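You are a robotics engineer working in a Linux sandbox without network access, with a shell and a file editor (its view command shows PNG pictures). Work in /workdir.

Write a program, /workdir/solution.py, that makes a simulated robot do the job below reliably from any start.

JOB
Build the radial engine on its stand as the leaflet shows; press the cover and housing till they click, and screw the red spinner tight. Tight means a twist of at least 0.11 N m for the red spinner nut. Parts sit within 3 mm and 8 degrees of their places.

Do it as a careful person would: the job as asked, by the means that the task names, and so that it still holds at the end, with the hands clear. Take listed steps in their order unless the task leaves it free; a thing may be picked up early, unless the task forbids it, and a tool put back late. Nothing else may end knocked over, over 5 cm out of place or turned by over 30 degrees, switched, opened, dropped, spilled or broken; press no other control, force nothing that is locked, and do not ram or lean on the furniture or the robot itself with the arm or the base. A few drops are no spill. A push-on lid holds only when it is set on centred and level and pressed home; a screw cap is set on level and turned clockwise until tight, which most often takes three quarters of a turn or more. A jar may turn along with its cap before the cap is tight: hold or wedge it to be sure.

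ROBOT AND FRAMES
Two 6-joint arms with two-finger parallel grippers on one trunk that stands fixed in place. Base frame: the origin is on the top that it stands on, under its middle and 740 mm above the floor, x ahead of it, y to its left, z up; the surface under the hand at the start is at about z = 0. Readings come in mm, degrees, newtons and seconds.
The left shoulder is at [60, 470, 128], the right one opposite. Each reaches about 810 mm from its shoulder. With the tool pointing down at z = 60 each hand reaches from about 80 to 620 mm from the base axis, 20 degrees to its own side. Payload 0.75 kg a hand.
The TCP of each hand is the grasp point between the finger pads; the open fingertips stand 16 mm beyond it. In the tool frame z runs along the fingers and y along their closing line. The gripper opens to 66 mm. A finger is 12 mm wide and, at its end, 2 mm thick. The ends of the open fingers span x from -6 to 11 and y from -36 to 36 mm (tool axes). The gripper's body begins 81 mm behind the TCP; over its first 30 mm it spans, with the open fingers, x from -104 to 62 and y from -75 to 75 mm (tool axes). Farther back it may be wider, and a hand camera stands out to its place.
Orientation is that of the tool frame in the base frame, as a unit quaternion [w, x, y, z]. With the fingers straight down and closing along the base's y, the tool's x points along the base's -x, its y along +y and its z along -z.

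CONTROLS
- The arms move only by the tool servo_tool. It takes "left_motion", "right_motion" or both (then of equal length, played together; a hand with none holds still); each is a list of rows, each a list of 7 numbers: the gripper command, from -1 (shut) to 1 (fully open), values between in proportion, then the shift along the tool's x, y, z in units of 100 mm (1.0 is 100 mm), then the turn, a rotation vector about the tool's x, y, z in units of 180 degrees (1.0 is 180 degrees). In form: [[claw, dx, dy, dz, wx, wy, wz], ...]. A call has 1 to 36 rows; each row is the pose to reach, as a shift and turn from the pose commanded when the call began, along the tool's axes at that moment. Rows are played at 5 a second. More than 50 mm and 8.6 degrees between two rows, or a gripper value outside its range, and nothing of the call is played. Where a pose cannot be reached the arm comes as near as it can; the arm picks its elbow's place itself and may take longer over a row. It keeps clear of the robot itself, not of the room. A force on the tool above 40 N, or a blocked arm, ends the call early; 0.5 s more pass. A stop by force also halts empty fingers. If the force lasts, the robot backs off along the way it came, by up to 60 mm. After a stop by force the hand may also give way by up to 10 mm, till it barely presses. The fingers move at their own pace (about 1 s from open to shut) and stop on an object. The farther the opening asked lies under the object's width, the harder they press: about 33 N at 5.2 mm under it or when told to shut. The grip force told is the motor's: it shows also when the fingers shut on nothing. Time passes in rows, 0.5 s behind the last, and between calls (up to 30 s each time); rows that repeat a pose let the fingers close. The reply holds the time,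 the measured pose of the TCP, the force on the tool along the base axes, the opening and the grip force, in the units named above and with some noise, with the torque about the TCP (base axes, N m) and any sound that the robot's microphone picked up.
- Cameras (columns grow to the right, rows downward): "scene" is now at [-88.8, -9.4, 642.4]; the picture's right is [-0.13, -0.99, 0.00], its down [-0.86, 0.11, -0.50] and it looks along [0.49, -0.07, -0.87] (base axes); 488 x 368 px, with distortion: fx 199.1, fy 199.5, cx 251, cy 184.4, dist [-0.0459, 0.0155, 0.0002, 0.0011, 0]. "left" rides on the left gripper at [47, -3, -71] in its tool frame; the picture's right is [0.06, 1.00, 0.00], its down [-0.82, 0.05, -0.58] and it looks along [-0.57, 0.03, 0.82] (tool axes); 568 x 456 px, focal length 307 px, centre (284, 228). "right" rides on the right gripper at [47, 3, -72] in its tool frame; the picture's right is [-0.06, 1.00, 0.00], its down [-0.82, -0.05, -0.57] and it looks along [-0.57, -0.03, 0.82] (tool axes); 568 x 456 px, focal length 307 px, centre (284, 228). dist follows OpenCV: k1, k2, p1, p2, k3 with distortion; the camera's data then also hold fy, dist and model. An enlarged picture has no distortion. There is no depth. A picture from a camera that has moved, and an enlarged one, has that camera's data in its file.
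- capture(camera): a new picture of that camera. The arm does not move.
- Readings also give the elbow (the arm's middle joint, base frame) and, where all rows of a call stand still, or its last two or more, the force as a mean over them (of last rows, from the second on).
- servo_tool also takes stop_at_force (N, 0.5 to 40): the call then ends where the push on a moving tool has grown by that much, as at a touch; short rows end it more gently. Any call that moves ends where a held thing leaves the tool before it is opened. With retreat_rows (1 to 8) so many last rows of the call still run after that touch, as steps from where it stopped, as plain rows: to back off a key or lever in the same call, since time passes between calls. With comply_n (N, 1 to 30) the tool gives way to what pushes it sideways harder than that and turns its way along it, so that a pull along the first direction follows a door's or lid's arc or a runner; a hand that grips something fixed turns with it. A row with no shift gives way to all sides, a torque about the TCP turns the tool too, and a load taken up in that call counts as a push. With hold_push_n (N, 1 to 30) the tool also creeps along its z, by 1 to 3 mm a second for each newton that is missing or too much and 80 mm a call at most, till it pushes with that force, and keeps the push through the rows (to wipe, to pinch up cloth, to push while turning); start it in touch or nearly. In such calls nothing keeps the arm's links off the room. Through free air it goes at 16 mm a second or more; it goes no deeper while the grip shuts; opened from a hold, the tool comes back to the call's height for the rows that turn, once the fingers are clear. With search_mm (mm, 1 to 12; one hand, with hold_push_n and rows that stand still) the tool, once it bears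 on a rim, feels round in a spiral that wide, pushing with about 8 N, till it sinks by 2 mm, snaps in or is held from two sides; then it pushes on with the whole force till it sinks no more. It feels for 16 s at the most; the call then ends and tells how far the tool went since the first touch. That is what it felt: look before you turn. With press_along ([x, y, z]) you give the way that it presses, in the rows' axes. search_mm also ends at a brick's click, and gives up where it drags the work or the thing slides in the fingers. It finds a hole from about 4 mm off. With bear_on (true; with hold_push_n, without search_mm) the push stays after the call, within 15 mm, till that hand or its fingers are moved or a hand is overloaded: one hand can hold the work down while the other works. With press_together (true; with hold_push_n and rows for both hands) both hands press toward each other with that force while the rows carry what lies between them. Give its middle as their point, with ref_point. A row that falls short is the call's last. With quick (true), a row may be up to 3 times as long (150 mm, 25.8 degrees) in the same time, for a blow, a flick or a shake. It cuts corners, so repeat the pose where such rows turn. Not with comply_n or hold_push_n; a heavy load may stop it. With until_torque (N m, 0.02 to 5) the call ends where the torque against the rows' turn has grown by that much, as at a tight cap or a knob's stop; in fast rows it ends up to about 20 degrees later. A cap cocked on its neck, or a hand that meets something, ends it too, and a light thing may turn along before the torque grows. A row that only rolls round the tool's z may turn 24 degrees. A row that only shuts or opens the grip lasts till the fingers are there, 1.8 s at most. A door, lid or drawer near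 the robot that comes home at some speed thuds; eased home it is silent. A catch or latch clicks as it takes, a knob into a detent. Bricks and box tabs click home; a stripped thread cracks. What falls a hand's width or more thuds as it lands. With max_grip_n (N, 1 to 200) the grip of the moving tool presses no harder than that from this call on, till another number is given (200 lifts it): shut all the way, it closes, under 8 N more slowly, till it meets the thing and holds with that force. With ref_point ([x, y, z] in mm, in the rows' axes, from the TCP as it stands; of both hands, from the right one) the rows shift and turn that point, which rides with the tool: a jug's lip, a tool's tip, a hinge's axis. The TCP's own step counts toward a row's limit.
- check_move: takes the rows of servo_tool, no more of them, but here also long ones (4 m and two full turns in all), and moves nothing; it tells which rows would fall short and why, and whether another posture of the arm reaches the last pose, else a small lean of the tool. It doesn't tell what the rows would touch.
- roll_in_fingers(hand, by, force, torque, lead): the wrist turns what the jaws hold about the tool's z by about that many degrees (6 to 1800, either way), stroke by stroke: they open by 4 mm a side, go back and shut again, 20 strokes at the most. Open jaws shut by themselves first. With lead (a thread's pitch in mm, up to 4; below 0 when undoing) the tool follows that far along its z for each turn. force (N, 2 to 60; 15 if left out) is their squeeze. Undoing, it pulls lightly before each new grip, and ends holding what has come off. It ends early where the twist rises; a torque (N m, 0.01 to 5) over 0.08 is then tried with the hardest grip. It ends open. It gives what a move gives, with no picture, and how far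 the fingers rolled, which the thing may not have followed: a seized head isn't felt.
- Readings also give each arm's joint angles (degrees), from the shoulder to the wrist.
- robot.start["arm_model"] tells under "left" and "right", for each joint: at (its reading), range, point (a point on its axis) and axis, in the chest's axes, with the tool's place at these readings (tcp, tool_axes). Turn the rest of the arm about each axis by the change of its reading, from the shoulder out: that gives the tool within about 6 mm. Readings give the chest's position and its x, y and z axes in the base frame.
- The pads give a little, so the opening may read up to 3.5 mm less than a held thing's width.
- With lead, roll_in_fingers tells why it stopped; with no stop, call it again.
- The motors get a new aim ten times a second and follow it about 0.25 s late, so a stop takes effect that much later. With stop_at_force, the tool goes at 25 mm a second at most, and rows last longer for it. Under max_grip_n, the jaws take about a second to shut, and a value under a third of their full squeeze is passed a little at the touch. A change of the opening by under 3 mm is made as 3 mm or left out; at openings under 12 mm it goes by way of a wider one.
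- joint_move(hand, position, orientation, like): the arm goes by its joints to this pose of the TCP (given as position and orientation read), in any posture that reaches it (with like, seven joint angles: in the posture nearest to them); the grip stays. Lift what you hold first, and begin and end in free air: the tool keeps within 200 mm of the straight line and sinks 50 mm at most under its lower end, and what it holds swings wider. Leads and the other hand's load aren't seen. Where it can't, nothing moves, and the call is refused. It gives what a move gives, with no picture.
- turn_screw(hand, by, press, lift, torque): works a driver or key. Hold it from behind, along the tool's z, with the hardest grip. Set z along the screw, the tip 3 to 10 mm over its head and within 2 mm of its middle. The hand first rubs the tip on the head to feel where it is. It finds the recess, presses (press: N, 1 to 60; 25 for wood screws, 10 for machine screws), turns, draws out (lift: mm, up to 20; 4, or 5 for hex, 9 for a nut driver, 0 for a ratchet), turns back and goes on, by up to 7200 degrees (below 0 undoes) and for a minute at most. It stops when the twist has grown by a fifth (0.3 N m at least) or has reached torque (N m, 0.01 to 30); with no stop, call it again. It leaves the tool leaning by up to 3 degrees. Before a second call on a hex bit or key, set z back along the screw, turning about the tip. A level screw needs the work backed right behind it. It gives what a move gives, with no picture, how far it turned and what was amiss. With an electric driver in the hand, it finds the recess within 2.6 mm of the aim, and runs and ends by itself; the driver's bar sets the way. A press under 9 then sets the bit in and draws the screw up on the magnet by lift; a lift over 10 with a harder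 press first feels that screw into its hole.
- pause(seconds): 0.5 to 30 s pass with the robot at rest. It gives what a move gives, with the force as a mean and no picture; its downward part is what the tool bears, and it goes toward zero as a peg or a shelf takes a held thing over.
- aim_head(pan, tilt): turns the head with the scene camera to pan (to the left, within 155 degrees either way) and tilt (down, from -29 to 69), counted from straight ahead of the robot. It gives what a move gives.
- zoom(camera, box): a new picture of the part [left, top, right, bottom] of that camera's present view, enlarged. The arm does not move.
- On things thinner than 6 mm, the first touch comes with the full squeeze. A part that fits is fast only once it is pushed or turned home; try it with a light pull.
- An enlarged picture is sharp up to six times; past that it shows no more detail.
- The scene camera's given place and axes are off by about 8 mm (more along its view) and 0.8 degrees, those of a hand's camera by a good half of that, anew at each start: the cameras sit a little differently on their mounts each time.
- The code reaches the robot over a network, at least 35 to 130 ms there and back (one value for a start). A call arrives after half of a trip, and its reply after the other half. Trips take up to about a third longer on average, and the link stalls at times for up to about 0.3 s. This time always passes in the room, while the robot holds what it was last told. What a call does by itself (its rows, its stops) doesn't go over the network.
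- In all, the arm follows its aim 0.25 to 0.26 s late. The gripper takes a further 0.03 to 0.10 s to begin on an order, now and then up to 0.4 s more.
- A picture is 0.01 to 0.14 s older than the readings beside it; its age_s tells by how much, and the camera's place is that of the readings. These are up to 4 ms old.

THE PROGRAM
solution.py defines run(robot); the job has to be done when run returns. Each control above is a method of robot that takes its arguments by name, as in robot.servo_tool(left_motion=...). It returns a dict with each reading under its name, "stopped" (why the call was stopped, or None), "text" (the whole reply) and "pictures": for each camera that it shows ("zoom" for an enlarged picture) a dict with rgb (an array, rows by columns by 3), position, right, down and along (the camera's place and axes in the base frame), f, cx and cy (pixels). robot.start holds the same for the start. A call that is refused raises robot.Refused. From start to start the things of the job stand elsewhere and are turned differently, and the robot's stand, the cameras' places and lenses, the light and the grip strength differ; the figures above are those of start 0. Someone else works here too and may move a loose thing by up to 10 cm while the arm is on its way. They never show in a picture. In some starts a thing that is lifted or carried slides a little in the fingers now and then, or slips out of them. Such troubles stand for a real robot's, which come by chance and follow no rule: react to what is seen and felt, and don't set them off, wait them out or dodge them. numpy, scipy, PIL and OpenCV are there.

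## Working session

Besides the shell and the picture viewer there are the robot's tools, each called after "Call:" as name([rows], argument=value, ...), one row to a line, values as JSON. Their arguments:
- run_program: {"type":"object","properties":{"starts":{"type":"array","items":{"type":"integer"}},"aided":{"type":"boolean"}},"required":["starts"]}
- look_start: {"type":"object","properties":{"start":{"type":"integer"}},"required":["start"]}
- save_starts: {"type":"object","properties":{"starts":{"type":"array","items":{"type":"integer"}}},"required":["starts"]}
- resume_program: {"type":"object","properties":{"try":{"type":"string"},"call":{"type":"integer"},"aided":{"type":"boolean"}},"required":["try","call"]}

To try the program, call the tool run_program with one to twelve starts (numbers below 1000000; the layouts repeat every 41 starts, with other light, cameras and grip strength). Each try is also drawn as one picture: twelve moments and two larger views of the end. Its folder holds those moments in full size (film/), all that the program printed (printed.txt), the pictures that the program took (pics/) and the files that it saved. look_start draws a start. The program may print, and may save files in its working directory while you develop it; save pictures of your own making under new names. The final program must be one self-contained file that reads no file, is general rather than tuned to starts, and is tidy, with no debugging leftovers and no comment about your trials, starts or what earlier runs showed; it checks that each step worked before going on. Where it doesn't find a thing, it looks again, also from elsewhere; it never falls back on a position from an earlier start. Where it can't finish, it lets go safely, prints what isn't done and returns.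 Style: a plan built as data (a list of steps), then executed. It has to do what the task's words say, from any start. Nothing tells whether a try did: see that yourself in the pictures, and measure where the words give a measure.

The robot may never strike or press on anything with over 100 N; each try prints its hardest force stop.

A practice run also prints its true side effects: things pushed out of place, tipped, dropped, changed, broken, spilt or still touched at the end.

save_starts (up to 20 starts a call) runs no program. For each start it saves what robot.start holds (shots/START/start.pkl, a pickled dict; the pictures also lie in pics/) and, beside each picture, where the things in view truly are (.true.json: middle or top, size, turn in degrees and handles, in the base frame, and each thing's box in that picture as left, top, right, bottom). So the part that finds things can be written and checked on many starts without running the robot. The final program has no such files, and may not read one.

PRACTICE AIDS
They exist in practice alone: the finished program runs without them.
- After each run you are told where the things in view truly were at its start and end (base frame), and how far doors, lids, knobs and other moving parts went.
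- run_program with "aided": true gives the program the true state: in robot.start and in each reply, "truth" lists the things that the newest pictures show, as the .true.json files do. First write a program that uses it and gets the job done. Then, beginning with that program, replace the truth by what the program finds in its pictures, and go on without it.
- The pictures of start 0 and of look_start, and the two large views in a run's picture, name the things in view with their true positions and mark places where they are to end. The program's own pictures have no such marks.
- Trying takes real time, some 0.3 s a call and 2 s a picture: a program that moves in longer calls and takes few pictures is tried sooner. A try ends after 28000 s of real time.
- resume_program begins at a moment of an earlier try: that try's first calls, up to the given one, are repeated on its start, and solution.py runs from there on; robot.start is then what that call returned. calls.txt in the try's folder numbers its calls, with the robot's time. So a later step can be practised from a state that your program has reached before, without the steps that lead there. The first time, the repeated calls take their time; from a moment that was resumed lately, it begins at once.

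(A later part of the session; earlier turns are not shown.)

```bash
cd /workdir && ls && wc -l src/*.py && cat mk.sh && ls runs | tail -20
```

```text
dev
m0.png
m1.png
m2.png
m3.png
m4.png
mk.sh
pans
pics
runs
shots
solution.py
src
src_041
src_043
start0
   95 src/a_poses.py
   92 src/b_shapes.py
   68 src/c_models.py
  212 src/d_match.py
  226 src/e_arm.py
  126 src/f_parts.py
   85 src/g_survey.py
  591 src/h_job.py
   44 src/y_plan.py
 1539 total
#!/bin/bash
cd /workdir; cat src/[a-y]_*.py dev/common.py "$@" > solution.py
043_start220
043_start222
043_start224
043_start246
043_start247
043_start253
044_start248
044_start249
044_start250
044_start251
045_start249
045_start250
045_start252
045_start254
046_start175
046_start177
046_start254
046_start256
046_start257
046_start258
```

```bash
cd /workdir && cat src/a_poses.py src/b_shapes.py src/c_models.py
```

```text
"""Builds the radial engine.

Lengths are in mm and angles in degrees; a pose is a 4 x 4 matrix. Parts are found with the scene camera,
and then located closely by fitting wire models to the edges in the hand cameras' pictures. Each arm first
calibrates itself on its fingertips and on the stand, and homes in on a place by repeating the same stroke.
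"""
import re
from collections import Counter
from contextlib import suppress
from dataclasses import dataclass
from itertools import cycle, islice, product

import cv2
import numpy as np
from scipy.optimize import least_squares, linear_sum_assignment
from scipy.spatial import cKDTree
from scipy.spatial.transform import Rotation


class Trouble(Exception):
    """A step did not work out."""


# ---------------------------------------------------------------- poses

def unit(v):
    return v / np.maximum(np.linalg.norm(v, axis=-1, keepdims=True), 1e-9)


def pose(R=None, p=(0, 0, 0)):
    T = np.eye(4)
    if R is not None:
        T[:3, :3] = R
    T[:3, 3] = p
    return T


def shift(*p):
    return pose(p=p)


def up(height):
    return shift(0, 0, height)


def twist(x):
    """The pose of three shifts and a rotation vector."""
    return pose(cv2.Rodrigues(np.radians(np.array(x[3:], float)))[0], x[:3])


def untwist(T):
    return np.r_[T[:3, 3], Rotation.from_matrix(T[:3, :3]).as_rotvec(degrees=True)]


def turn(axis, angle):
    return twist(np.eye(6)[3 + 'xyz'.index(axis)] * angle)


def inv(T):
    return np.linalg.inv(T)


def apply(T, points):
    return np.asarray(points, float) @ T[:3, :3].T + T[:3, 3]


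def squared_up(axes):
    u, _, vt = np.linalg.svd(np.array(axes, float).T)
    return u @ vt


def heading(T):
    return np.degrees(np.arctan2(T[..., 1, 0] - T[..., 0, 1], T[..., 0, 0] + T[..., 1, 1]))


def lean(T):
    return np.degrees(np.arccos(np.clip(T[..., 2, 2], -1, 1)))


def levelled(T, z):
    return shift(*T[:2, 3], z) @ turn('z', heading(T))


def apart(A, B):
    return np.linalg.norm(A[:3, 3] - B[:3, 3])


def first(items):
    return items[0]


def pairs(items):
    return zip(items[:-1], items[1:])


# ---------------------------------------------------------------- wire models

class Shape:
    """Triangles that hide things, and edges (two ends and the normals of the two faces that meet there)."""

    def __init__(self, tris, edges):
        self.tris, self.edges = tris, edges

    def __add__(self, other):
        return Shape(np.concatenate([self.tris, other.tris]), np.concatenate([self.edges, other.edges]))

    def __radd__(self, _):
        return self

    def at(self, T):
        edges = self.edges @ T[:3, :3].T
        edges[:, :2] += T[:3, 3]
        return Shape(apply(T, self.tris), edges)

    def around(self, n):
        return sum(self.at(turn('z', 360 / n * k)) for k in range(n))

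    def blind(self):
        return Shape(self.tris, self.edges[:0])

    def points(self):
        """A thin cloud of points on it: the outermost one of every small cube."""
        corners = np.concatenate([self.tris.reshape(-1, 3), self.tris.mean(1)])
        corners = corners[np.argsort(-np.hypot(*corners[:, :2].T))]
        return corners[np.unique(np.round(corners / 4), axis=0, return_index=True)[1]]


NOTHING = Shape(np.zeros((0, 3, 3)), np.zeros((0, 4, 3)))


def loft(rings, caps=True):
    a = np.array(rings, float)
    b = np.roll(a, -1, 1)
    sides = unit(np.cross(b[1:] - a[:-1], a[1:] - b[:-1]))
    tris = [np.stack([a[:-1], b[:-1], b[1:]], 2), np.stack([a[:-1], b[1:], a[1:]], 2)]
    ends = [sides[0], sides[-1]]
    for k, sign in ((0, -1), (-1, 1)) if caps else ():
        mid = np.broadcast_to(a[k].mean(0), a[k].shape)
        ends[k] = np.broadcast_to(sign * unit(np.cross(a[k] - mid, b[k] - mid).sum(0)), mid.shape)
        tris.append(np.stack([a[k], b[k], mid][::sign], 1))
    faces = np.concatenate([ends[0][None], sides, ends[1][None]])
    edges = [np.stack([a, b, faces[:-1], faces[1:]], 2), np.stack([a[:-1], a[1:], np.roll(sides, 1, 1), sides], 2)]
    return Shape(np.concatenate([t.reshape(-1, 3, 3) for t in tris]),
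                 np.concatenate([e.reshape(-1, 4, 3) for e in edges]))


def prism(corners, z0, z1):
    return loft([[(x, y, z) for x, y in corners] for z in (z0, z1)])


def lathe(profile, n=32, caps=True):
    a = np.arange(n) * 2 * np.pi / n
    return loft([np.c_[r * np.cos(a), r * np.sin(a), np.full(n, z)] for r, z in profile], caps)


def rectangle(x0, x1, y0, y1, z):
    return [(x0, y0, z), (x1, y0, z), (x1, y1, z), (x0, y1, z)]


def box(x0, x1, y0, y1, z0, z1):
    return loft([rectangle(x0, x1, y0, y1, z) for z in (z0, z1)])


def chamfered(x0, x1, y0, y1, z0, z1, c):
    def ring(z, inset, cut):
        l, r, f, b = x0 + inset, x1 - inset, y0 + inset, y1 - inset
        return [(l + cut, f, z), (r - cut, f, z), (r, f + cut, z), (r, b - cut, z),
                (r - cut, b, z), (l + cut, b, z), (l, b - cut, z), (l, f + cut, z)]
    return loft([ring(z0, c, .05), ring(z0 + c, 0, c), ring(z1 - c, 0, c), ring(z1, c, .05)])


def rod(a, b, r):
    d = np.subtract(b, a)
    R = Rotation.align_vectors([d], [[0, 0, 1]])[0].as_matrix()
    return lathe([(r, 0), (r, np.linalg.norm(d))], 12).at(pose(R, a))


def repeated(corners, n):
    """The corners of one sector, repeated all round."""
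    flat = np.c_[corners, np.zeros(len(corners))]
    return np.concatenate([apply(turn('z', 360 / n * k), flat)[:, :2] for k in range(n)])


def teeth(n, root, tip, wide, narrow):
    return repeated([(root, -wide), (tip, -narrow), (tip, narrow), (root, wide)], n)


def boss_model():
    return loft([rectangle(-h, h, -h, h, z) for h, z in ((9.94, 66.6), (9.94, 72.2), (8.54, 74))])


def stand_model():
    slot = [(33.77, 11.2), (38.27, 11.2), (38.27, 7.95), (44.65, 7.95)]
    sector = [(x, -y) for x, y in slot[::-1]] + slot + [(41.2, 19.84)]
    case = prism(repeated(sector, 7), 45, 66.6) + lathe([(45.6, 40.9), (45.6, 45)], 48)
    ring = lathe([(82.9 + 3.3 * np.cos(a), 38.2 + 3.3 * np.sin(a)) for a in np.arange(13) * np.pi / 6], 56, False)
    spokes = (box(77, 89, -7.9, 7.9, 36, 44) + rod((20, 0, 23), (77, 0, 36.4), 2.33)).around(7)
    return case + boss_model() + ring + spokes + lathe([(65, 5), (65, 13.9)], 48)


def cylinder_model(finned=True):
    """Its flange is toward -x, its head toward +x."""
    barrel = lathe([(r, x) for r in [7.5 if finned else 10.9] for x in (-15.7, 13.9)], 16).blind()
    if finned:
        barrel += sum(lathe([(10.9, x), (10.9, x + 1.39)], 24) for x in -15.62 + 2.89 * np.arange(10))
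    ends = box(-28, -23.95, -11, 11, 1.4, 21.65) + box(-23.95, -15.6, -7.54, 7.54, 3.1, 19)
    ends += chamfered(13.9, 28, -11, 11, 0, 22.1, 1.63)
    valves = sum(chamfered(15.9, 27, 6 * s - 3.43, 6 * s + 3.43, 21.1, 25.1, 1)
                 + rod((-14.9, 2.93 * s, 22.8), (15.9, 5.92 * s, 22.8), .87) for s in (1, -1))
    return barrel.at(up(11.07) @ turn('y', 90)) + ends + valves


def cover_model():
    """Its pins stand on its x and y axes, square with the socket underneath."""
    dish = lathe([(45, 0), (45, 7.2), (40.96, 10.8), (35.45, 10.8), (35.45, 15.56), (32.93, 15.56), (32.93, 10.8)], 48)
    sun = prism(teeth(16, 9.63, 11.18, 1.3, .52), 10.8, 24.65).at(turn('z', 7.3))
    return dish + sun + lathe([(2.53, 10.8), (2.53, 18.7), (1.43, 20.8)], 14).at(shift(21.5, 0, 0)).around(4)


def gear_model():
    rim = teeth(14, 8.08, 9.63, 1.18, .52)
    bore = 2.9 * unit(rim)
    rings = (bore, 6), (bore, 0), (rim, 0), (rim, 12.95), (bore, 12.95), (bore, 6)
    return loft([[(x, y, z) for x, y in corners] for corners, z in rings], caps=False)


def housing_model():
    return lathe([(39.3, 0), (39.3, 15.4), (32, 22.5), (25, 26.4), (19, 28.6), (12.94, 29.65), (12.94, 41.5),
                  (3.94, 41.5), (3.94, 60.85), (2.95, 62.4)], 48)


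def propeller_model():
    def section(x, chord):
        a, outward = np.arange(12) * np.pi / 6, (x - 12) / 102
        flat = np.c_[np.zeros(12), chord * np.cos(a), (2.7 - 1.4 * outward) * np.sin(a)]
        return apply(shift(x, 0, 6.9) @ turn('x', 36 - 26 * outward), flat)
    chords = {12: 6, 25: 8.4, 40: 10.3, 55: 11.9, 70: 11.2, 85: 10.4, 100: 8, 108: 6, 113.5: 2.4}
    blade = loft([section(x, chord) for x, chord in chords.items()])
    return lathe([(12.95, 0), (12.95, 14)]) + lathe([(4.42, 14), (4.42, 14.02)], 20) + blade.around(2)


def spinner_model():
    return lathe([(14, 0), (14, 11.74)]) + lathe([(14, 11.74), (13.06, 16.54), (11, 21.34), (8.34, 26.14), (3.02, 30.94)])


def fingers(width):
    """Both fingers, in the frame of the fingertips; only the edges near the tips are true to shape."""
    def finger(length):
        return loft([rectangle(-5 - .357 * d, 5 + .196 * d, -.14 + .103 * d, 1.48 + .453 * d, -d) for d in (length, 0)])
    root = finger(80) + box(-40, 16, 9, 80, -80, -48)
    one = (Shape(root.tris, finger(38).edges[finger(38).edges[:, :2, 2].max(1) > -1])).at(shift(0, width / 2, 0))
    mirror = np.array([1, -1, 1])
    return one + Shape(one.tris[:, ::-1] * mirror, one.edges * mirror)
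```

```bash
cd /workdir && cat src/d_match.py src/e_arm.py
```

```text
# ---------------------------------------------------------------- fitting models to pictures

POOR, FAIR, GOOD = .4, .5, .64    # shares of an outline that the edges in a picture meet


def sample(image, uv):
    uv = (uv - .5).astype(np.float32)
    return cv2.remap(image, uv[..., 0], uv[..., 1], cv2.INTER_LINEAR, borderMode=cv2.BORDER_REPLICATE)


def hidden(points, tris):
    """Which points (camera frame) lie behind one of the triangles."""
    a, b, c = tris.transpose(1, 0, 2)
    n = np.cross(b - a, c - a)
    depth = (n * a).sum(1)
    a, b, c, n, depth = (x[depth < -1e-6].astype(np.float32) for x in (a, b, c, n, depth))
    walls = [np.cross(u, v).T for u, v in ((a, b), (b, c), (c, a))]
    near = (points - .25 * unit(points)).astype(np.float32)
    out = np.zeros(len(points), bool)
    for k in range(0, len(points), 64):
        p = near[k:k + 64]
        inside = np.maximum(np.maximum(p @ walls[0], p @ walls[1]), p @ walls[2]) <= 0
        out[k:k + 64] = (inside & (p @ n.T < depth)).any(1)
    return out


class Picture:
    """A picture with its lens and its edges. Poses in here are those of shapes in the camera's frame."""

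    def __init__(self, data):
        self.rgb, self.f = data['rgb'], float(data['f'])
        self.centre = np.array([data['cx'], data['cy']], float)
        self.size = np.array(self.rgb.shape[1::-1])
        self.camera = pose(squared_up([data['right'], data['down'], data['along']]), data['position'])
        self.smooth = cv2.GaussianBlur(self.rgb.astype(np.float32), (0, 0), .9)
        self.gx, self.gy = (cv2.Sobel(self.smooth, -1, *d, ksize=3) / 8 for d in ((1, 0), (0, 1)))
        self.power = (self.gx ** 2 + self.gy ** 2).sum(2)
        self.grain = 1.6 * np.sqrt(np.percentile(self.power[::3, ::3], 40))
        self.maps = {}

    def project(self, points):
        return points[..., :2] / points[..., 2:] * self.f + self.centre

    def shows(self, points, margin=3):
        uv = self.project(points)
        return (points[..., 2] > 15) & ((uv > margin) & (uv < self.size - margin)).all(-1)

    def outline(self, shape, T, cover=None, gap=5.):
        """Points on the edges that can be seen, and the edges' directions (both in the shape's frame)."""
        a, b, n1, n2 = shape.edges.transpose(1, 0, 2)
        view = inv(T)[:3, 3] - (a + b) / 2
        s1, s2 = (n1 * view).sum(1), (n2 * view).sum(1)
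        keep = (s1 * s2 < 0) | ((s1 > 0) & ((n1 * n2).sum(1) < .8))
        keep &= (apply(T, a)[:, 2] > 15) & (apply(T, b)[:, 2] > 15)
        a, b = a[keep], b[keep]
        length = np.linalg.norm(self.project(apply(T, a)) - self.project(apply(T, b)), axis=1)
        ends = np.r_[0, np.cumsum(length)]
        along = np.arange(gap / 2, ends[-1], gap)
        k = np.searchsorted(ends, along) - 1
        margin = np.clip(2 / length[k], 0, .5)
        points = a[k] + (b - a)[k] * np.clip((along - ends[k]) / length[k], margin, 1 - margin)[:, None]
        seen = self.shows(apply(T, points))
        tris = apply(T, shape.tris)
        seen[seen] = ~hidden(apply(T, points[seen]), tris if cover is None else np.concatenate([tris, cover.tris]))
        return points[seen], unit(b - a)[k[seen]]

    def normals(self, T, points, directions):
        uv = self.project(apply(T, points))
        t = unit(self.project(apply(T, points + .1 * directions)) - uv)
        return uv, np.c_[-t[:, 1], t[:, 0]]

    def crossings(self, uv, n, reach):
        """Along each normal: where edges that run the same way cross it, and how clear they are (0 to 1)."""
        steps = np.arange(-reach - 1, reach + 1.1)
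        t = np.c_[n[:, 1], -n[:, 0]][:, None]
        at = uv[:, None] + n[:, None] * steps[:, None]
        gx, gy, colour = (sum(sample(g, at + t * k) for k in (-1.5, 0, 1.5)) / 3
                          for g in (self.gx, self.gy, self.smooth))
        across = np.linalg.norm(gx * n[:, None, :1] + gy * n[:, None, 1:], axis=2)
        along = np.linalg.norm(gx * t[..., :1] + gy * t[..., 1:], axis=2)
        l, m, r = across[:, :-2], across[:, 1:-1], across[:, 2:]
        peak = (m > l) & (m >= r) & (along[:, 1:-1] < .6 * m)
        where = steps[1:-1] + np.where(peak, .5 * (l - r) / np.minimum(l - 2 * m + r, -1e-6), 0)
        return where, peak * m ** 2 / (m ** 2 + (self.grain + .015 * colour[:, 1:-1].mean(2)) ** 2)

    def evidence(self, shape, T, cover):
        """How much more of the outline is met by edges than chance would have it."""
        points, directions = self.outline(shape, T, cover, 3)
        if len(points) < 4:
            return 0
        where, clear = self.crossings(*self.normals(T, points, directions), 2)
        return ((clear * (np.abs(where) < 1.3)).max(1) - .3).sum()

    def nearness(self, blur):
        """For eight directions, how much more of such an edge lies near each pixel than round about."""
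        if blur not in self.maps:
            clear = self.power / (self.power + (1.5 * self.grain + .03 * self.smooth.mean(2)) ** 2)
            c = (self.gx ** 2 - self.gy ** 2).sum(2) / (self.power + 1e-6)
            s = 2 * (self.gx * self.gy).sum(2) / (self.power + 1e-6)
            maps = []
            for a in np.arange(8) * np.pi / 4:
                m = np.clip(2 * clear * (c * np.cos(a) + s * np.sin(a) - .5), 0, 1).astype(np.float32)
                m = cv2.GaussianBlur(cv2.dilate(m, np.ones((blur, blur))), (0, 0), .5 * blur)
                maps.append(m - .5 * cv2.blur(m, (6 * blur + 9,) * 2))
            self.maps[blur] = np.array(maps)
        return self.maps[blur]

    def directions(self, T, points, directions):
        uv, n = self.normals(T, points, directions)
        return uv.astype(int), np.round(np.arctan2(n[:, 1], n[:, 0]) * 8 / np.pi).astype(int) % 8

    def slide(self, shape, T, radius, cover=None, blur=3, gap=4.):
        """Slides the outline over the picture by up to radius pixels; gives the best score and its pose."""
        points, directions = self.outline(shape, T, cover, gap)
        if len(points) < 12:
            return -1., T
        uv, ways = self.directions(T, points, directions)
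        r = int(radius)
        low, high = uv.min(0) - r, uv.max(0) + r + 1
        inner = self.nearness(blur)[:, max(low[1], 0):high[1], max(low[0], 0):high[0]]
        maps = np.pad(inner, [(0, 0)] + [(max(-low[k], 0), max(high[k] - self.size[k], 0)) for k in (1, 0)])
        score = sum(maps[k, v:v + 2 * r + 1, u:u + 2 * r + 1] for k, (u, v) in zip(ways, uv - uv.min(0)))
        dv, du = np.array(np.unravel_index(score.argmax(), score.shape)) - r
        mid = apply(T, points.mean(0))
        moved = mid + np.array([du, dv, 0]) * mid[2] / self.f
        return float(score.max()) / len(points), twist(np.r_[0, 0, 0, np.degrees(np.cross(unit(mid), unit(moved)))]) @ T

    def sweep(self, shape, T, angles, radius, cover=None, blur=3):
        """Slides the outline in each of these headings; gives the best score and its pose."""
        return max((self.slide(shape, T @ turn('z', a), radius, cover, blur) for a in angles), key=first)

    def search(self, shape, T, spread, cover=None, blurs=(9, 9, 5, 5, 3, 3), count=1200, seed=0):
        """Tries a cloud of poses round T and draws it in on those that match best; gives the score and pose."""
        rng = np.random.default_rng(seed)
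        spread = np.array(spread, float)
        cloud = rng.normal(size=(count, 6)) * spread
        best, top = np.zeros(6), -1.
        for k, blur in enumerate(blurs):
            if k % 2 == 0:
                points, directions = self.outline(shape, T @ twist(best), cover)
                if len(points) < 12:
                    return -1., T
                some = rng.permutation(len(points))[:260]
                points, ways = points[some], self.directions(T @ twist(best), points[some], directions[some])[1]
            R = T[:3, :3] @ Rotation.from_rotvec(cloud[:, 3:], degrees=True).as_matrix()
            uv = self.project(points @ R.transpose(0, 2, 1) + apply(T, cloud[:, None, :3]))
            u, v = np.clip(uv, 0, self.size - 1).astype(int).transpose(2, 0, 1)
            score = self.nearness(blur)[ways, v, u].mean(1) - .004 * ((cloud / spread) ** 2).sum(1)
            elite = cloud[np.argsort(-score)[:count // 30]]
            best, top = elite[0], score.max()
            a, b, c = elite[rng.integers(len(elite), size=(3, count))]
            cloud = a + (b - c) * rng.uniform(.1, .7, (count, 1)) + .02 * spread * rng.normal(size=(count, 6))
            cloud[:len(elite)] = elite
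        return float(top), T @ twist(best)


def refine(pictures, shape, T, spread, cover=None, prior=None, reaches=(5, 3, 2)):
    """Draws the outline onto the pictures' edges; gives the share of it that is met, and the pose."""
    prior = T if prior is None else prior
    weight = np.diag(1 / np.square(np.array(spread, float)))
    met = []
    for reach in reaches:
        found = []
        for picture in pictures:
            points, directions = picture.outline(shape, T, cover)
            if len(points) > 3:
                r = max(2, int(reach * np.sqrt(picture.f / pictures[0].f)))
                uv, n = picture.normals(T, points, directions)
                found.append((picture, points, uv, n, r, *picture.crossings(uv, n, r)))
        if not found:
            return 0., T
        for step in range(5):
            H, g, met = weight.copy(), -weight @ untwist(inv(prior) @ T), []
            for picture, points, uv, n, r, where, clear in found:
                at = apply(T, points)
                miss = where - ((picture.project(at) - uv) * n).sum(1)[:, None]
                sigma = max(.7, .6 * r * .7 ** step)
                w = clear * np.exp(-.5 * (miss / sigma) ** 2)
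                w /= (w.sum(1, keepdims=True) + .3) * (1 + sigma) ** 2
                d = np.c_[n, -(n * at[:, :2]).sum(1) / at[:, 2]] * picture.f / at[:, 2:] @ T[:3, :3]
                J = np.c_[d, np.radians(np.cross(points, d))]
                H += J.T @ (J * w.sum(1)[:, None])
                g += J.T @ (w * miss).sum(1)
                met.append((clear * (np.abs(miss) < 1.3)).max(1))
            T = T @ twist(np.linalg.solve(H, g))
    return float(np.concatenate(met).mean()), T


def match(pictures, shape, T, spread, give, cover=None, tries=6):
    """Searches round T, ever more widely, until the outline is well met; gives the likeliest share and pose."""
    found = [refine(pictures, shape, T, give, cover)]
    for k in range(tries):
        start = T @ twist(np.random.default_rng(k).normal(size=6) * spread * (k > 1))
        rough = pictures[-(k % 2)].search(shape, start, np.multiply(spread, 1 + k // 2 / 2), cover, seed=k)[1]
        found.append(refine(pictures, shape, rough, give, cover))
        if max(fit[0] for fit in found) > GOOD:
            break
    return max(found, key=lambda fit: fit[0] - .012 * np.linalg.norm(untwist(inv(T) @ fit[1]) / spread))


def find_lean(pictures, shape, T, top, give, cover):
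    """A flat top looks much the same however it leans: tries every lean about it, for what is seen of the sides."""
    def evidence(T):
        return sum(picture.evidence(shape, T, cover) for picture in pictures)
    for step in (4, 1.5):
        angles = np.arange(-7, 8) * step
        poses = sorted((T @ up(top) @ twist([0, 0, 0, x, y, 0]) @ up(-top) for x in angles for y in angles), key=evidence)
        fits = [refine(pictures, shape, T, give, cover, reaches=(2, 1, 1)) for T in poses[-5:]]
        share, T = max(fits, key=lambda fit: evidence(fit[1]))
    return share, T


# ---------------------------------------------------------------- the arms

TIPS = shift(3.5, 0, 16)
DOWN = turn('x', 180)
JOINTS = [0, 1, 3, 4, 5, 6]
SAG = np.array([0, -.7, -.2, 0, 0, 0])
SHOULDER = np.eye(6)[1]
RUN_UP = np.array([.9, -2.4, -1.4, .9, 1.3, 1])


def reading(reply, side):
    w, x, y, z = reply[side + '_orientation']
    return pose(Rotation.from_quat([x, y, z, w]).as_matrix(), reply[side + '_position'])


def enlarge(robot, camera, whole, point, radius):
    """An enlarged picture round a point that is given in the camera's frame."""
    half = whole.size / whole.size[1] * np.clip(radius * whole.f / point[2], whole.size[1] / 12, whole.size[1] / 2.2)
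    centre = np.clip(whole.project(point), half + .1, whole.size - half - .1)
    return Picture(robot.zoom(camera=camera, box=np.r_[centre - half, centre + half].tolist())['pictures']['zoom'])


class Arm:
    """One arm. Its poses are those of the fingertips; q holds the joint angles as the motors read them."""

    def __init__(self, robot, side):
        self.robot, self.side, self.sign = robot, side, 1 if side == 'left' else -1
        model, chest = robot.start['arm_model'][side], np.array(robot.start['chest position'])
        self.zero = np.array(model['at'])[JOINTS]
        self.low, self.high = np.array(model['range'])[JOINTS].T
        self.points = np.array(model['point'])[JOINTS] + chest
        self.axes = unit(np.array(model['axis'])[JOINTS])
        self.hinges = np.zeros((6, 4, 4))
        self.hinges[:, :3, :3] = np.cross(np.eye(3), self.axes[:, None])
        self.hinges[:, :3, 3] = np.cross(self.points, self.axes)
        self.tool = pose(squared_up(model['tool_axes']), model['tcp'] + chest)
        self.bias, self.base, self.sightings = np.zeros(6), np.zeros(3), []
        self.spin = np.sign(self.axes[5] @ self.tool[:3, 2])
        self.heard, self.load = Counter(), None
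        self.read(robot.start)
        self.mount = inv(reading(robot.start, side) @ TIPS) @ Picture(robot.start['pictures'][side]).camera
        self.rough_mount = self.mount
        self.opening, self.trim = 66., SAG.copy()
        self.aim = self.forward(self.q + SAG)

    def forward(self, q, jacobian=False):
        angles = np.radians(q - self.zero)[..., None, None]
        turns = np.eye(4) + np.sin(angles) * self.hinges + (1 - np.cos(angles)) * (self.hinges @ self.hinges)
        links = [np.eye(4)]
        for k in range(6):
            links.append(links[-1] @ turns[..., k, :, :])
        T = links[-1] @ self.tool
        if not jacobian:
            return T
        links = np.stack(links[1:], -3)[..., :3, :]
        axes = (links[..., :3] @ self.axes[..., None])[..., 0]
        points = (links[..., :3] @ self.points[..., None])[..., 0] + links[..., 3]
        return T, np.concatenate([np.cross(axes, T[..., None, :3, 3] - points), axes], -1)

    def inverse(self, T, q, low=-np.inf, high=np.inf, lever=200):
        """Joint angles near q for poses of the tool, and by how much they miss them; turns count on a lever."""
        for _ in range(20):
            now, J = self.forward(q, True)
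            J[..., 3:] *= lever
            turning = np.cross(now[..., :3, :3], T[..., :3, :3], axis=-2).sum(-1) / 2
            miss = np.concatenate([(T - now)[..., :3, 3], lever * turning], -1)
            for _ in range(2):
                step = np.degrees(np.linalg.solve(J @ J.swapaxes(-1, -2) + 20 * np.eye(6), J @ miss[..., None]))[..., 0]
                J = J * ~((q <= low) & (step < 0) | (q >= high) & (step > 0))[..., None]
            last, q = q, np.clip(q + step * 25 / np.maximum(np.abs(step).max(-1, keepdims=True), 25), low, high)
            if np.abs(q - last).max() < .002:
                break
        return q, np.linalg.norm(miss, axis=-1)

    def tips(self, q=None):
        return shift(*self.base) @ self.forward((self.q if q is None else q) + self.bias) @ TIPS

    def camera(self):
        return self.tips() @ self.mount

    def joints_for(self, T, near=None):
        """The usual postures for poses (or those near a given one), and how far the tool has to lean to get there."""
        T = shift(*-self.base) @ T @ inv(TIPS)
        if near is None:
            x, y = np.moveaxis(T[..., :2, 3] - 200 * T[..., :2, 2] - self.points[0, :2], -1, 0)
            near = np.zeros(x.shape + (6,)) + [0, 10, 80, 0, 90, 0]
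            near[..., 0] = np.degrees(np.arctan2(y, x)) * self.axes[0, 2]
            near[..., 5] = heading(inv(self.forward(near)) @ T) * self.spin
            near = near - self.bias
        low = np.maximum(self.low + 3, [-180, -180, 20, -180, 12, -180])
        limits = low + self.bias, self.high - 3 + self.bias
        q = self.inverse(T, near + self.bias, *limits)[0]
        q, miss = self.inverse(T, q, *limits, lever=30)
        return q - self.bias, 2 * miss

    def strain(self, T):
        """How awkward poses are for this arm: about 0 for easy ones, 50 or more for those out of reach."""
        q, miss = self.joints_for(T)
        room = np.minimum(q - self.low, self.high - q).min(-1)
        lacks = [(50 - q[..., 2]) / 12, (40 - q[..., 4]) / 12, (np.abs(q[..., 3]) - 25) / 25, (16 - room) / 4]
        return (np.maximum(lacks, 0) ** 2).sum(0) + (miss / 1.2) ** 2

    def viewpoint(self, point, distance, way=0, slant=0):
        """A pose from which the camera sees a point, slanted as far as the arm needs to reach it."""
        x, y = point[:2] - self.points[0, :2]
        sight = apply(self.mount, unit(np.array([0, -.25, 1])) * distance)
        poses = np.array([shift(*point) @ turn('z', np.degrees(np.arctan2(y, x))) @ turn('y', -slant - more)
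                          @ turn('z', 180 + way) @ DOWN @ shift(*-sight) for more in range(0, 40, 4)])
        return poses[np.argmin(self.strain(poses) + .3 * np.arange(len(poses)))]

    def read(self, reply):
        self.q = self.inverse(reading(reply, self.side), np.array(reply[self.side + '_joint angles'])[JOINTS])[0]
        self.width = reply[self.side + '_grip_width']
        self.torque = reply[self.side + '_moment'][2]
        self.reply = reply
        self.heard.update(re.findall(r'\w+', ' '.join(re.findall('heard:(.*)', reply.get('text') or ''))))

    def send(self, aims, **options):
        """Plays commanded poses of the tool; tells whether all of them were played."""
        for k in range(0, len(aims), 36):
            rows = np.array([np.r_[self.opening / 33 - 1, untwist(inv(self.aim) @ aim) / np.repeat([100, 180], 3)]
                             for aim in aims[k:k + 36]])
            self.read(self.robot.servo_tool(**{self.side + '_motion': rows.tolist()}, **options))
            self.aim = aims[k:k + 36][-1]
            if self.reply['stopped'] or 'out of reach' in self.reply['text']:
                self.aim = self.forward(self.q)
                return False
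        return True

    def wish(self):
        """The posture that the arm was last told to take."""
        return self.inverse(self.aim, self.q)[0] - self.trim

    def follow(self, postures, pace=36.):
        """Goes through postures at an even pace."""
        path = np.array([self.wish(), *postures]) + self.trim
        path = np.concatenate([np.linspace(a, b, 8, endpoint=False) for a, b in pairs(path)] + [path[-1:]])
        steps = np.array([untwist(inv(a) @ b) for a, b in pairs(self.forward(path))])
        rows = np.maximum(np.linalg.norm(steps[:, :3], axis=1) / pace, np.linalg.norm(steps[:, 3:], axis=1) / 7.5)
        rows = np.r_[0, np.cumsum(rows + 1e-6)]
        at = np.linspace(0, rows[-1], int(rows[-1]) + 2)[1:]
        return self.send(self.forward(np.transpose([np.interp(at, rows, joint) for joint in path.T])))

    def glide(self, q):
        """A smooth move to a posture nearby; gives what is still missing."""
        self.aim = self.forward(q + self.trim)
        x, y, z, w = Rotation.from_matrix(self.aim[:3, :3]).as_quat()
        self.read(self.robot.joint_move(hand=self.side, position=self.aim[:3, 3].tolist(), orientation=[w, x, y, z],
                                        like=np.insert(q, 2, 0).tolist()))
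        if self.reply['stopped']:
            self.aim = self.forward(self.q)
            raise Trouble(f'the {self.side} arm was stopped')
        return q - self.q

    def step(self, T):
        return self.glide(self.joints_for(T, self.q)[0])

    def stroke(self, q):
        """Comes down on a posture so that every joint runs through its friction, always the same way."""
        self.glide(q + RUN_UP)
        return self.glide(q)

    def swung(self, q, z):
        """The posture in which the shoulder alone has brought the fingertips to a height."""
        for _ in range(2):
            here, below = self.tips(np.array([q, q + SHOULDER]))[:, 2, 3]
            q = q + SHOULDER * (z - here) / (below - here)
        return q

    def sink(self, depth):
        """Goes on down by the shoulder alone, so that the other joints stay put in their friction."""
        self.glide(self.swung(self.wish(), self.tips(self.wish())[2, 3] - depth))

    def rise(self, height):
        """Goes up by the shoulder alone, by at least about this height."""
        self.glide(self.swung(self.wish(), self.tips()[2, 3] + height) - 2 * SHOULDER)

    def relax(self):
        with suppress(Trouble):
            self.glide(self.q)

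    def roll(self, angle, pace, **options):
        """Turns the wrist clockwise, as seen from above; tells whether it got all the way."""
        angles = np.linspace(0, angle, int(abs(angle) / pace) + 2)[1:]
        return self.send([self.aim @ turn('z', a) for a in angles], **options)

    def room_to_roll(self, way=1):
        return way * (160 - way * self.spin * self.q[5])

    def push(self, force):
        self.send([self.aim] * 9, hold_push_n=force, press_along=(-self.tips()[2, :3]).tolist())

    def grip(self, opening, **options):
        self.opening = min(opening, 66)
        return self.send([self.aim] * 3, **options)

    def look(self, *spots):
        """A whole picture, and an enlarged one for each spot (a point and a radius round it)."""
        pictures = [Picture(self.robot.capture(camera=self.side)['pictures'][self.side])]
        for point, radius in spots:
            pictures.append(enlarge(self.robot, self.side, pictures[0], apply(inv(self.camera()), point), radius))
        return pictures

    def own_fingers(self):
        return fingers(self.width).at(inv(self.mount))

    def holding(self, kind=None):
        return abs(self.width + 1.5 - (kind or self.load.kind).width) < 3.5

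    def carried(self):
        """The pose of the part in the fingers."""
        return self.tips() @ self.load.pose

    def calibrate(self, seen, stand):
        """Takes one more sighting of the stand and works out by how much the readings are off."""
        self.sightings.append((self.q, seen))

        def misfit(x):
            self.bias, self.base, self.mount = x[:6], x[6:9], twist(x[9:]) @ self.rough_mount
            misses = [untwist(inv(stand) @ self.tips(q) @ self.mount @ T) for q, T in self.sightings]
            return np.r_[(misses / np.repeat([.4, .12], 3)).ravel(),
                         x / [2, 1.5, 1.5, 3, 3, 3, 10, 10, 3, .3, .2, .4, .4, .4, .4]]
        start = np.r_[self.bias, self.base, untwist(self.mount @ inv(self.rough_mount))]
        misfit(start + least_squares(lambda change: misfit(start + change), np.zeros(15), loss='soft_l1').x)
```

```bash
cd /workdir && cat src/f_parts.py src/g_survey.py
```

```text
# ---------------------------------------------------------------- the parts and the ways to hold them

BOARD = 5.
STAND = stand_model()
COPPER = (-.8, .47, .43)
BACKDROP = np.array([(170 + .65 * z, y, z) for z in range(20, 280, 20) for y in range(-270, 280, 20)])
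LEAFLET = box(190, 360, -230, 300, 0, 1).blind()
TRUNK = lathe([(60, 0), (60, 60)], 12).blind()
LIGHTS = [(0, 0, 0), (.4, .06, .06), (-.35, 0, 0)]    # what even light, sun and shade add to a tint


@dataclass(eq=False)
class Kind:
    name: str
    tint: tuple     # its brightness, redness and yellowness against the board's (logarithms)
    shape: Shape
    plain: Shape    # the same without its fine detail
    seats: list     # its places, in the stand's frame
    ways: int       # in how many headings it fits a place
    depth: float    # how far it slides down into its place
    slack: float    # how far off its place it still finds its way in
    hold: tuple     # where the fingertips go
    width: float
    headings: range
    tilts: tuple = (-26, -18, -10, 0, 10, 18, 26)
    key: tuple = (0, 0, 0)    # the point of it that has to find the way in
    proud: float = 0    # how far it stands proud until it is pressed home
    mate: Shape = None    # the piece of the engine to aim by, in the stand's frame
    topples: float = 0    # how far it leans when it lies on its side after a fall

    def __post_init__(self):
        self.points = self.shape.points()
        self.height, self.radius = self.points[:, 2].max(), np.hypot(*self.points[:, :2].T).max()
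        self.middle = np.array([0, 0, self.height / 2])
        self.rock = np.degrees(2 / np.abs(self.points[:, 1::-1]).max(0))
        self.turns = np.array([turn('z', 360 / self.ways * k) for k in range(self.ways)])
        holds = [shift(*self.hold) @ turn('y', tilt) for tilt in self.tilts]
        if self.topples:
            holds += [up(7) @ turn('y', side * (self.topples - 28)) @ up(-3) for side in (-1, 1)]
        self.grasps = np.array([turn('z', way) @ hold @ DOWN for way in self.headings for hold in holds])


def circle(n, radius, z):
    return [turn('z', 360 / n * k) @ shift(radius, 0, z) for k in range(n)]


CYLINDER = Kind('cylinder', tint=(-1.4, -.02, -.09), shape=cylinder_model(), plain=cylinder_model(finned=False),
                seats=circle(7, 62.1, 45), ways=1, depth=20.2, slack=.35, key=(-26, 0, 1.4), mate=STAND,
                hold=(3, 0, 5), width=21.8, headings=range(0, 360, 180))
COVER = Kind('cover', tint=(-.72, -.05, -.1), shape=cover_model(), plain=cover_model(),
             seats=[up(67.4)], ways=4, depth=6.6, slack=.7, proud=1.2,
             hold=(0, 0, 14.5), width=22.3, headings=range(45, 360, 90))
GEAR = Kind('gear', tint=(-.8, .25, 1.05), shape=gear_model(), plain=lathe([(9.3, 0), (9.3, 12.9)], 16),
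            seats=circle(4, 21.5, 78.2), ways=24, depth=9.9, slack=.7, mate=COVER.shape.at(COVER.seats[0]),
            hold=(0, 0, 4.5), width=19, headings=range(0, 360, 15), topples=90)
HOUSING = Kind('housing', tint=(-.85, -.3, -.35), shape=housing_model(), plain=housing_model(),
               seats=[up(79.2)], ways=12, depth=3.8, slack=.45, proud=1.2, mate=GEAR.mate,
               hold=(0, 0, 33), width=25.9, headings=range(0, 360, 30))
PROPELLER = Kind('propeller', tint=(-.65, .35, .35), shape=propeller_model(), plain=propeller_model(),
                 seats=[up(120.7) @ turn('z', 90)], ways=2, depth=21, slack=.7,
                 hold=(0, 0, 4), width=26, headings=range(0, 360, 180))
SPINNER = Kind('spinner', tint=(-1.3, .97, .07), shape=spinner_model(), plain=spinner_model(),
               seats=[up(134.7)], ways=12, depth=7, slack=.5,
               hold=(TIPS[0, 3], 0, 3), width=28, headings=range(0, 360, 30), tilts=(0,), topples=102)
KINDS = [CYLINDER, COVER, GEAR, HOUSING, PROPELLER, SPINNER]


@dataclass(eq=False)
class Part:
    kind: Kind
    pose: np.ndarray

    def points(self):
        return apply(self.pose, self.kind.points)

    def seen_from(self, camera):
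        return self.kind.shape.at(inv(camera) @ self.pose)

    def middle(self):
        return apply(self.pose, self.kind.middle)

    def underside(self):
        return self.points()[:, 2].min()

    def toppled(self):
        """The poses in which it might lie on its side at this spot."""
        lying = turn('y', self.kind.topples) @ shift(*-self.kind.middle)
        spot = shift(*self.middle()[:2], BOARD - apply(lying, self.kind.points)[:, 2].min())
        return [spot @ turn('z', a) @ lying for a in range(0, 360, 15) if self.kind.topples]

    def grasps(self):
        return self.pose @ turn('z', -heading(self.pose) * (self.kind.ways > 4)) @ self.kind.grasps


def clearance(T, points, width, opening):
    """For poses of the fingertips: about how far the nearest of the points keeps from the gripper."""
    T = np.asarray(T, np.float32)
    offset = points - T[..., :3, 3].reshape(-1, 3).mean(0)
    near = (np.hypot(*offset[:, :2].T) < np.where(offset[:, 2] > 15, 200, 65)) & (offset[:, 2] > -14)
    points = np.r_[points[near], [[0, 0, -999]]].astype(np.float32)
    x, y, z = np.moveaxis((points - T[..., None, :3, 3]) @ T[..., :3, :3], -1, 0)
    y = np.abs(y)
    solids = [(x - 5 + .2 * z, .36 * z - 5 - x, y - opening / 2 - 1.5 + .46 * z, width / 2 - y, z),
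              (x - 20, -28 - x, y - opening / 2 - 45, width / 2 - y, z + 42),
              (x - 68, -x, y - 30, z + 70),
              (x - 60, -108 - x, y - 76, z + 95)]
    return np.min([np.max(sides, 0).min(-1) for sides in solids], 0)


def shortfall(room, wanted):
    return (np.clip(wanted - room, 0, 14) / 1.5) ** 2


def slant_cost(T, usual):
    """For poses of the fingertips: how awkward the hand's lean is; beyond 36 degrees its body comes too low."""
    return (lean(T @ DOWN) / usual) ** 2 + 2 * shortfall(36, lean(T @ DOWN))


def kept_above(floor, T, opening):
    """Draws poses of the fingertips back until both fingers keep above a height."""
    lowest = T[..., 2, 3] - 5 * np.abs(T[..., 2, 0]) - (opening / 2 + 1.5) * np.abs(T[..., 2, 1])
    T = T.copy()
    T[..., :3, 3] += T[..., :3, 2] * (np.maximum(floor + 1.5 - lowest, 0) / np.minimum(T[..., 2, 2], -.5))[..., None]
    return T


# ---------------------------------------------------------------- finding things with the scene camera

def panorama(robot, tilt):
    """The bench in one sharp picture, pieced together from enlarged ones."""
    robot.aim_head(pan=0, tilt=tilt)
    whole = robot.capture(camera='scene')['pictures']['scene']
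    f, cx, cy, canvas = 880, 830, 290, np.zeros((700, 1660, 3), np.uint8)
    size, half = np.array(whole['rgb'].shape[1::-1]), whole['f'] * np.array([.29, .22])
    for u, v in [(u, v) for u in (-.72, .72, -.24, .24) for v in (-.145, .27)]:
        centre = np.clip([whole['cx'] + whole['f'] * u, whole['cy'] + whole['f'] * v], half + .1, size - half - .1)
        tile = robot.zoom(camera='scene', box=np.r_[centre - half, centre + half].tolist())['pictures']['zoom']
        k = f / tile['f']
        move = np.array([[k, 0, cx - .5 - k * (tile['cx'] - .5)], [0, k, cy - .5 - k * (tile['cy'] - .5)]])
        cv2.warpAffine(tile['rgb'], move, canvas.shape[1::-1], canvas, cv2.INTER_LINEAR, cv2.BORDER_TRANSPARENT)
    return Picture({**whole, 'rgb': canvas, 'f': f, 'cx': cx, 'cy': cy})


GRID = 2.    # mm a pixel in the views from above
SPOTS = np.stack(np.meshgrid(np.arange(30, 650, GRID), np.arange(-560, 580, GRID), indexing='ij'), -1)


def silhouette(tris, size):
    image = np.zeros(size[::-1], np.uint8)
    for corners in np.clip(tris * 4 - 2, -2e4, 2e4).astype(np.int32):
        cv2.fillConvexPoly(image, corners, 1, shift=2)
    return image


def grown(image, pixels):
    return cv2.dilate(image, cv2.getStructuringElement(cv2.MORPH_ELLIPSE, (2 * pixels + 1,) * 2))


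def likeness(picture, tint, z, cover):
    """The bench at a height, as if seen from above: how like a tint it is, where nothing known covers it."""
    points = apply(inv(picture.camera), np.dstack([SPOTS, np.full(SPOTS.shape[:2], z)]))
    uv, colours = picture.project(points), picture.smooth[::4, ::4].reshape(-1, 3)
    colours = colours[colours.max(1) <= max(250, np.median(colours.max(1)))]
    white = np.median(colours[colours.min(1) >= np.percentile(colours.min(1), 85)], 0)
    r, g, b = np.moveaxis(np.log((sample(picture.smooth, uv) + 8) / (white + 8)), -1, 0)
    off = (np.dstack([g, r - g, g - b]) - tint) / ([.25, .06, .09] + .2 * np.abs(tint))
    covered = grown(silhouette(picture.project(cover.tris[(cover.tris[..., 2] > 5).all(1)]), picture.size), 2)
    return (np.exp(-.5 * (off ** 2).sum(2)) * picture.shows(points) * (1 - sample(covered, uv))).astype(np.float32)


def patches(like, shape, headings):
    """Where the shape's footprint stands out most in a map of likeness: the contrast and the pose, best first."""
    n, maps = int(np.abs(shape.tris[..., :2]).max() / GRID) + 12, []
    for angle in headings:
        foot = silhouette(apply(turn('z', angle), shape.tris)[..., 1::-1] / GRID + n + .5, (2 * n + 1,) * 2)
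        rim = grown(foot, 8) - grown(foot, 4)
        maps.append(cv2.filter2D(like, -1, foot / foot.sum() - rim / rim.sum(), borderType=cv2.BORDER_REPLICATE))
    best = np.max(maps, 0)
    for i, j in sorted(np.argwhere((best == grown(best, 8)) & (best > .15)).tolist(), key=lambda ij: -best[tuple(ij)]):
        yield best[i, j], shift(*SPOTS[i, j], BOARD) @ turn('z', headings[np.argmax([m[i, j] for m in maps])])


def find_stand(picture):
    """The pose of the stand in the camera's frame, found by its copper ring."""
    ring = lathe([(79, 0), (87, 0)], caps=False)
    for light in LIGHTS:
        for _, T in islice(patches(likeness(picture, np.add(COPPER, light), 40, NOTHING), ring, [0]), 3):
            rough = picture.sweep(STAND, inv(picture.camera) @ levelled(T, 0), range(-26, 26, 3), 12)[1]
            share, seen = match([picture], STAND, rough, (2, 2, 5, 1, 1, 2), (20, 20, 20, 2, 2, 9))
            if share > FAIR:
                return max(seen @ circle(7, 0, 0), key=lambda T: picture.slide(boss_model(), T, 1, blur=1, gap=1)[0])
    raise Trouble('the stand is not in sight')


def find_parts(picture, kind, light, cover):
    """The loose parts of a kind that a picture shows by their tint and their outline, the surest first."""
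    world, candidates, found = inv(picture.camera), [], []
    like = likeness(picture, np.add(kind.tint, light), BOARD + min(kind.height, 30) / 2, cover)
    angles = {1: (-10, 0, 10, 170, 180, 190), 2: range(-8, 9, 2), 4: range(0, 90, 8)}.get(kind.ways, [0])
    for contrast, T in islice(patches(like, kind.shape, range(0, 180, 10) if kind.ways < 4 else [0]), 24):
        score, seen = picture.sweep(kind.plain, world @ T, angles, 8 * picture.f / (world @ T)[2, 3], cover)
        seen = picture.camera @ seen
        ray = seen[:3, 3] - picture.camera[:3, 3]
        if score > .28 and contrast * score > .115:
            candidates.append((-contrast * score, levelled(shift(*ray * (BOARD - seen[2, 3]) / ray[2]) @ seen, BOARD)))
    for _, T in sorted(candidates, key=first):
        if all(np.linalg.norm(part.points() - T[:3, 3], axis=1).min() > 8 for part in found):
            found.append(Part(kind, T))
    return found
```

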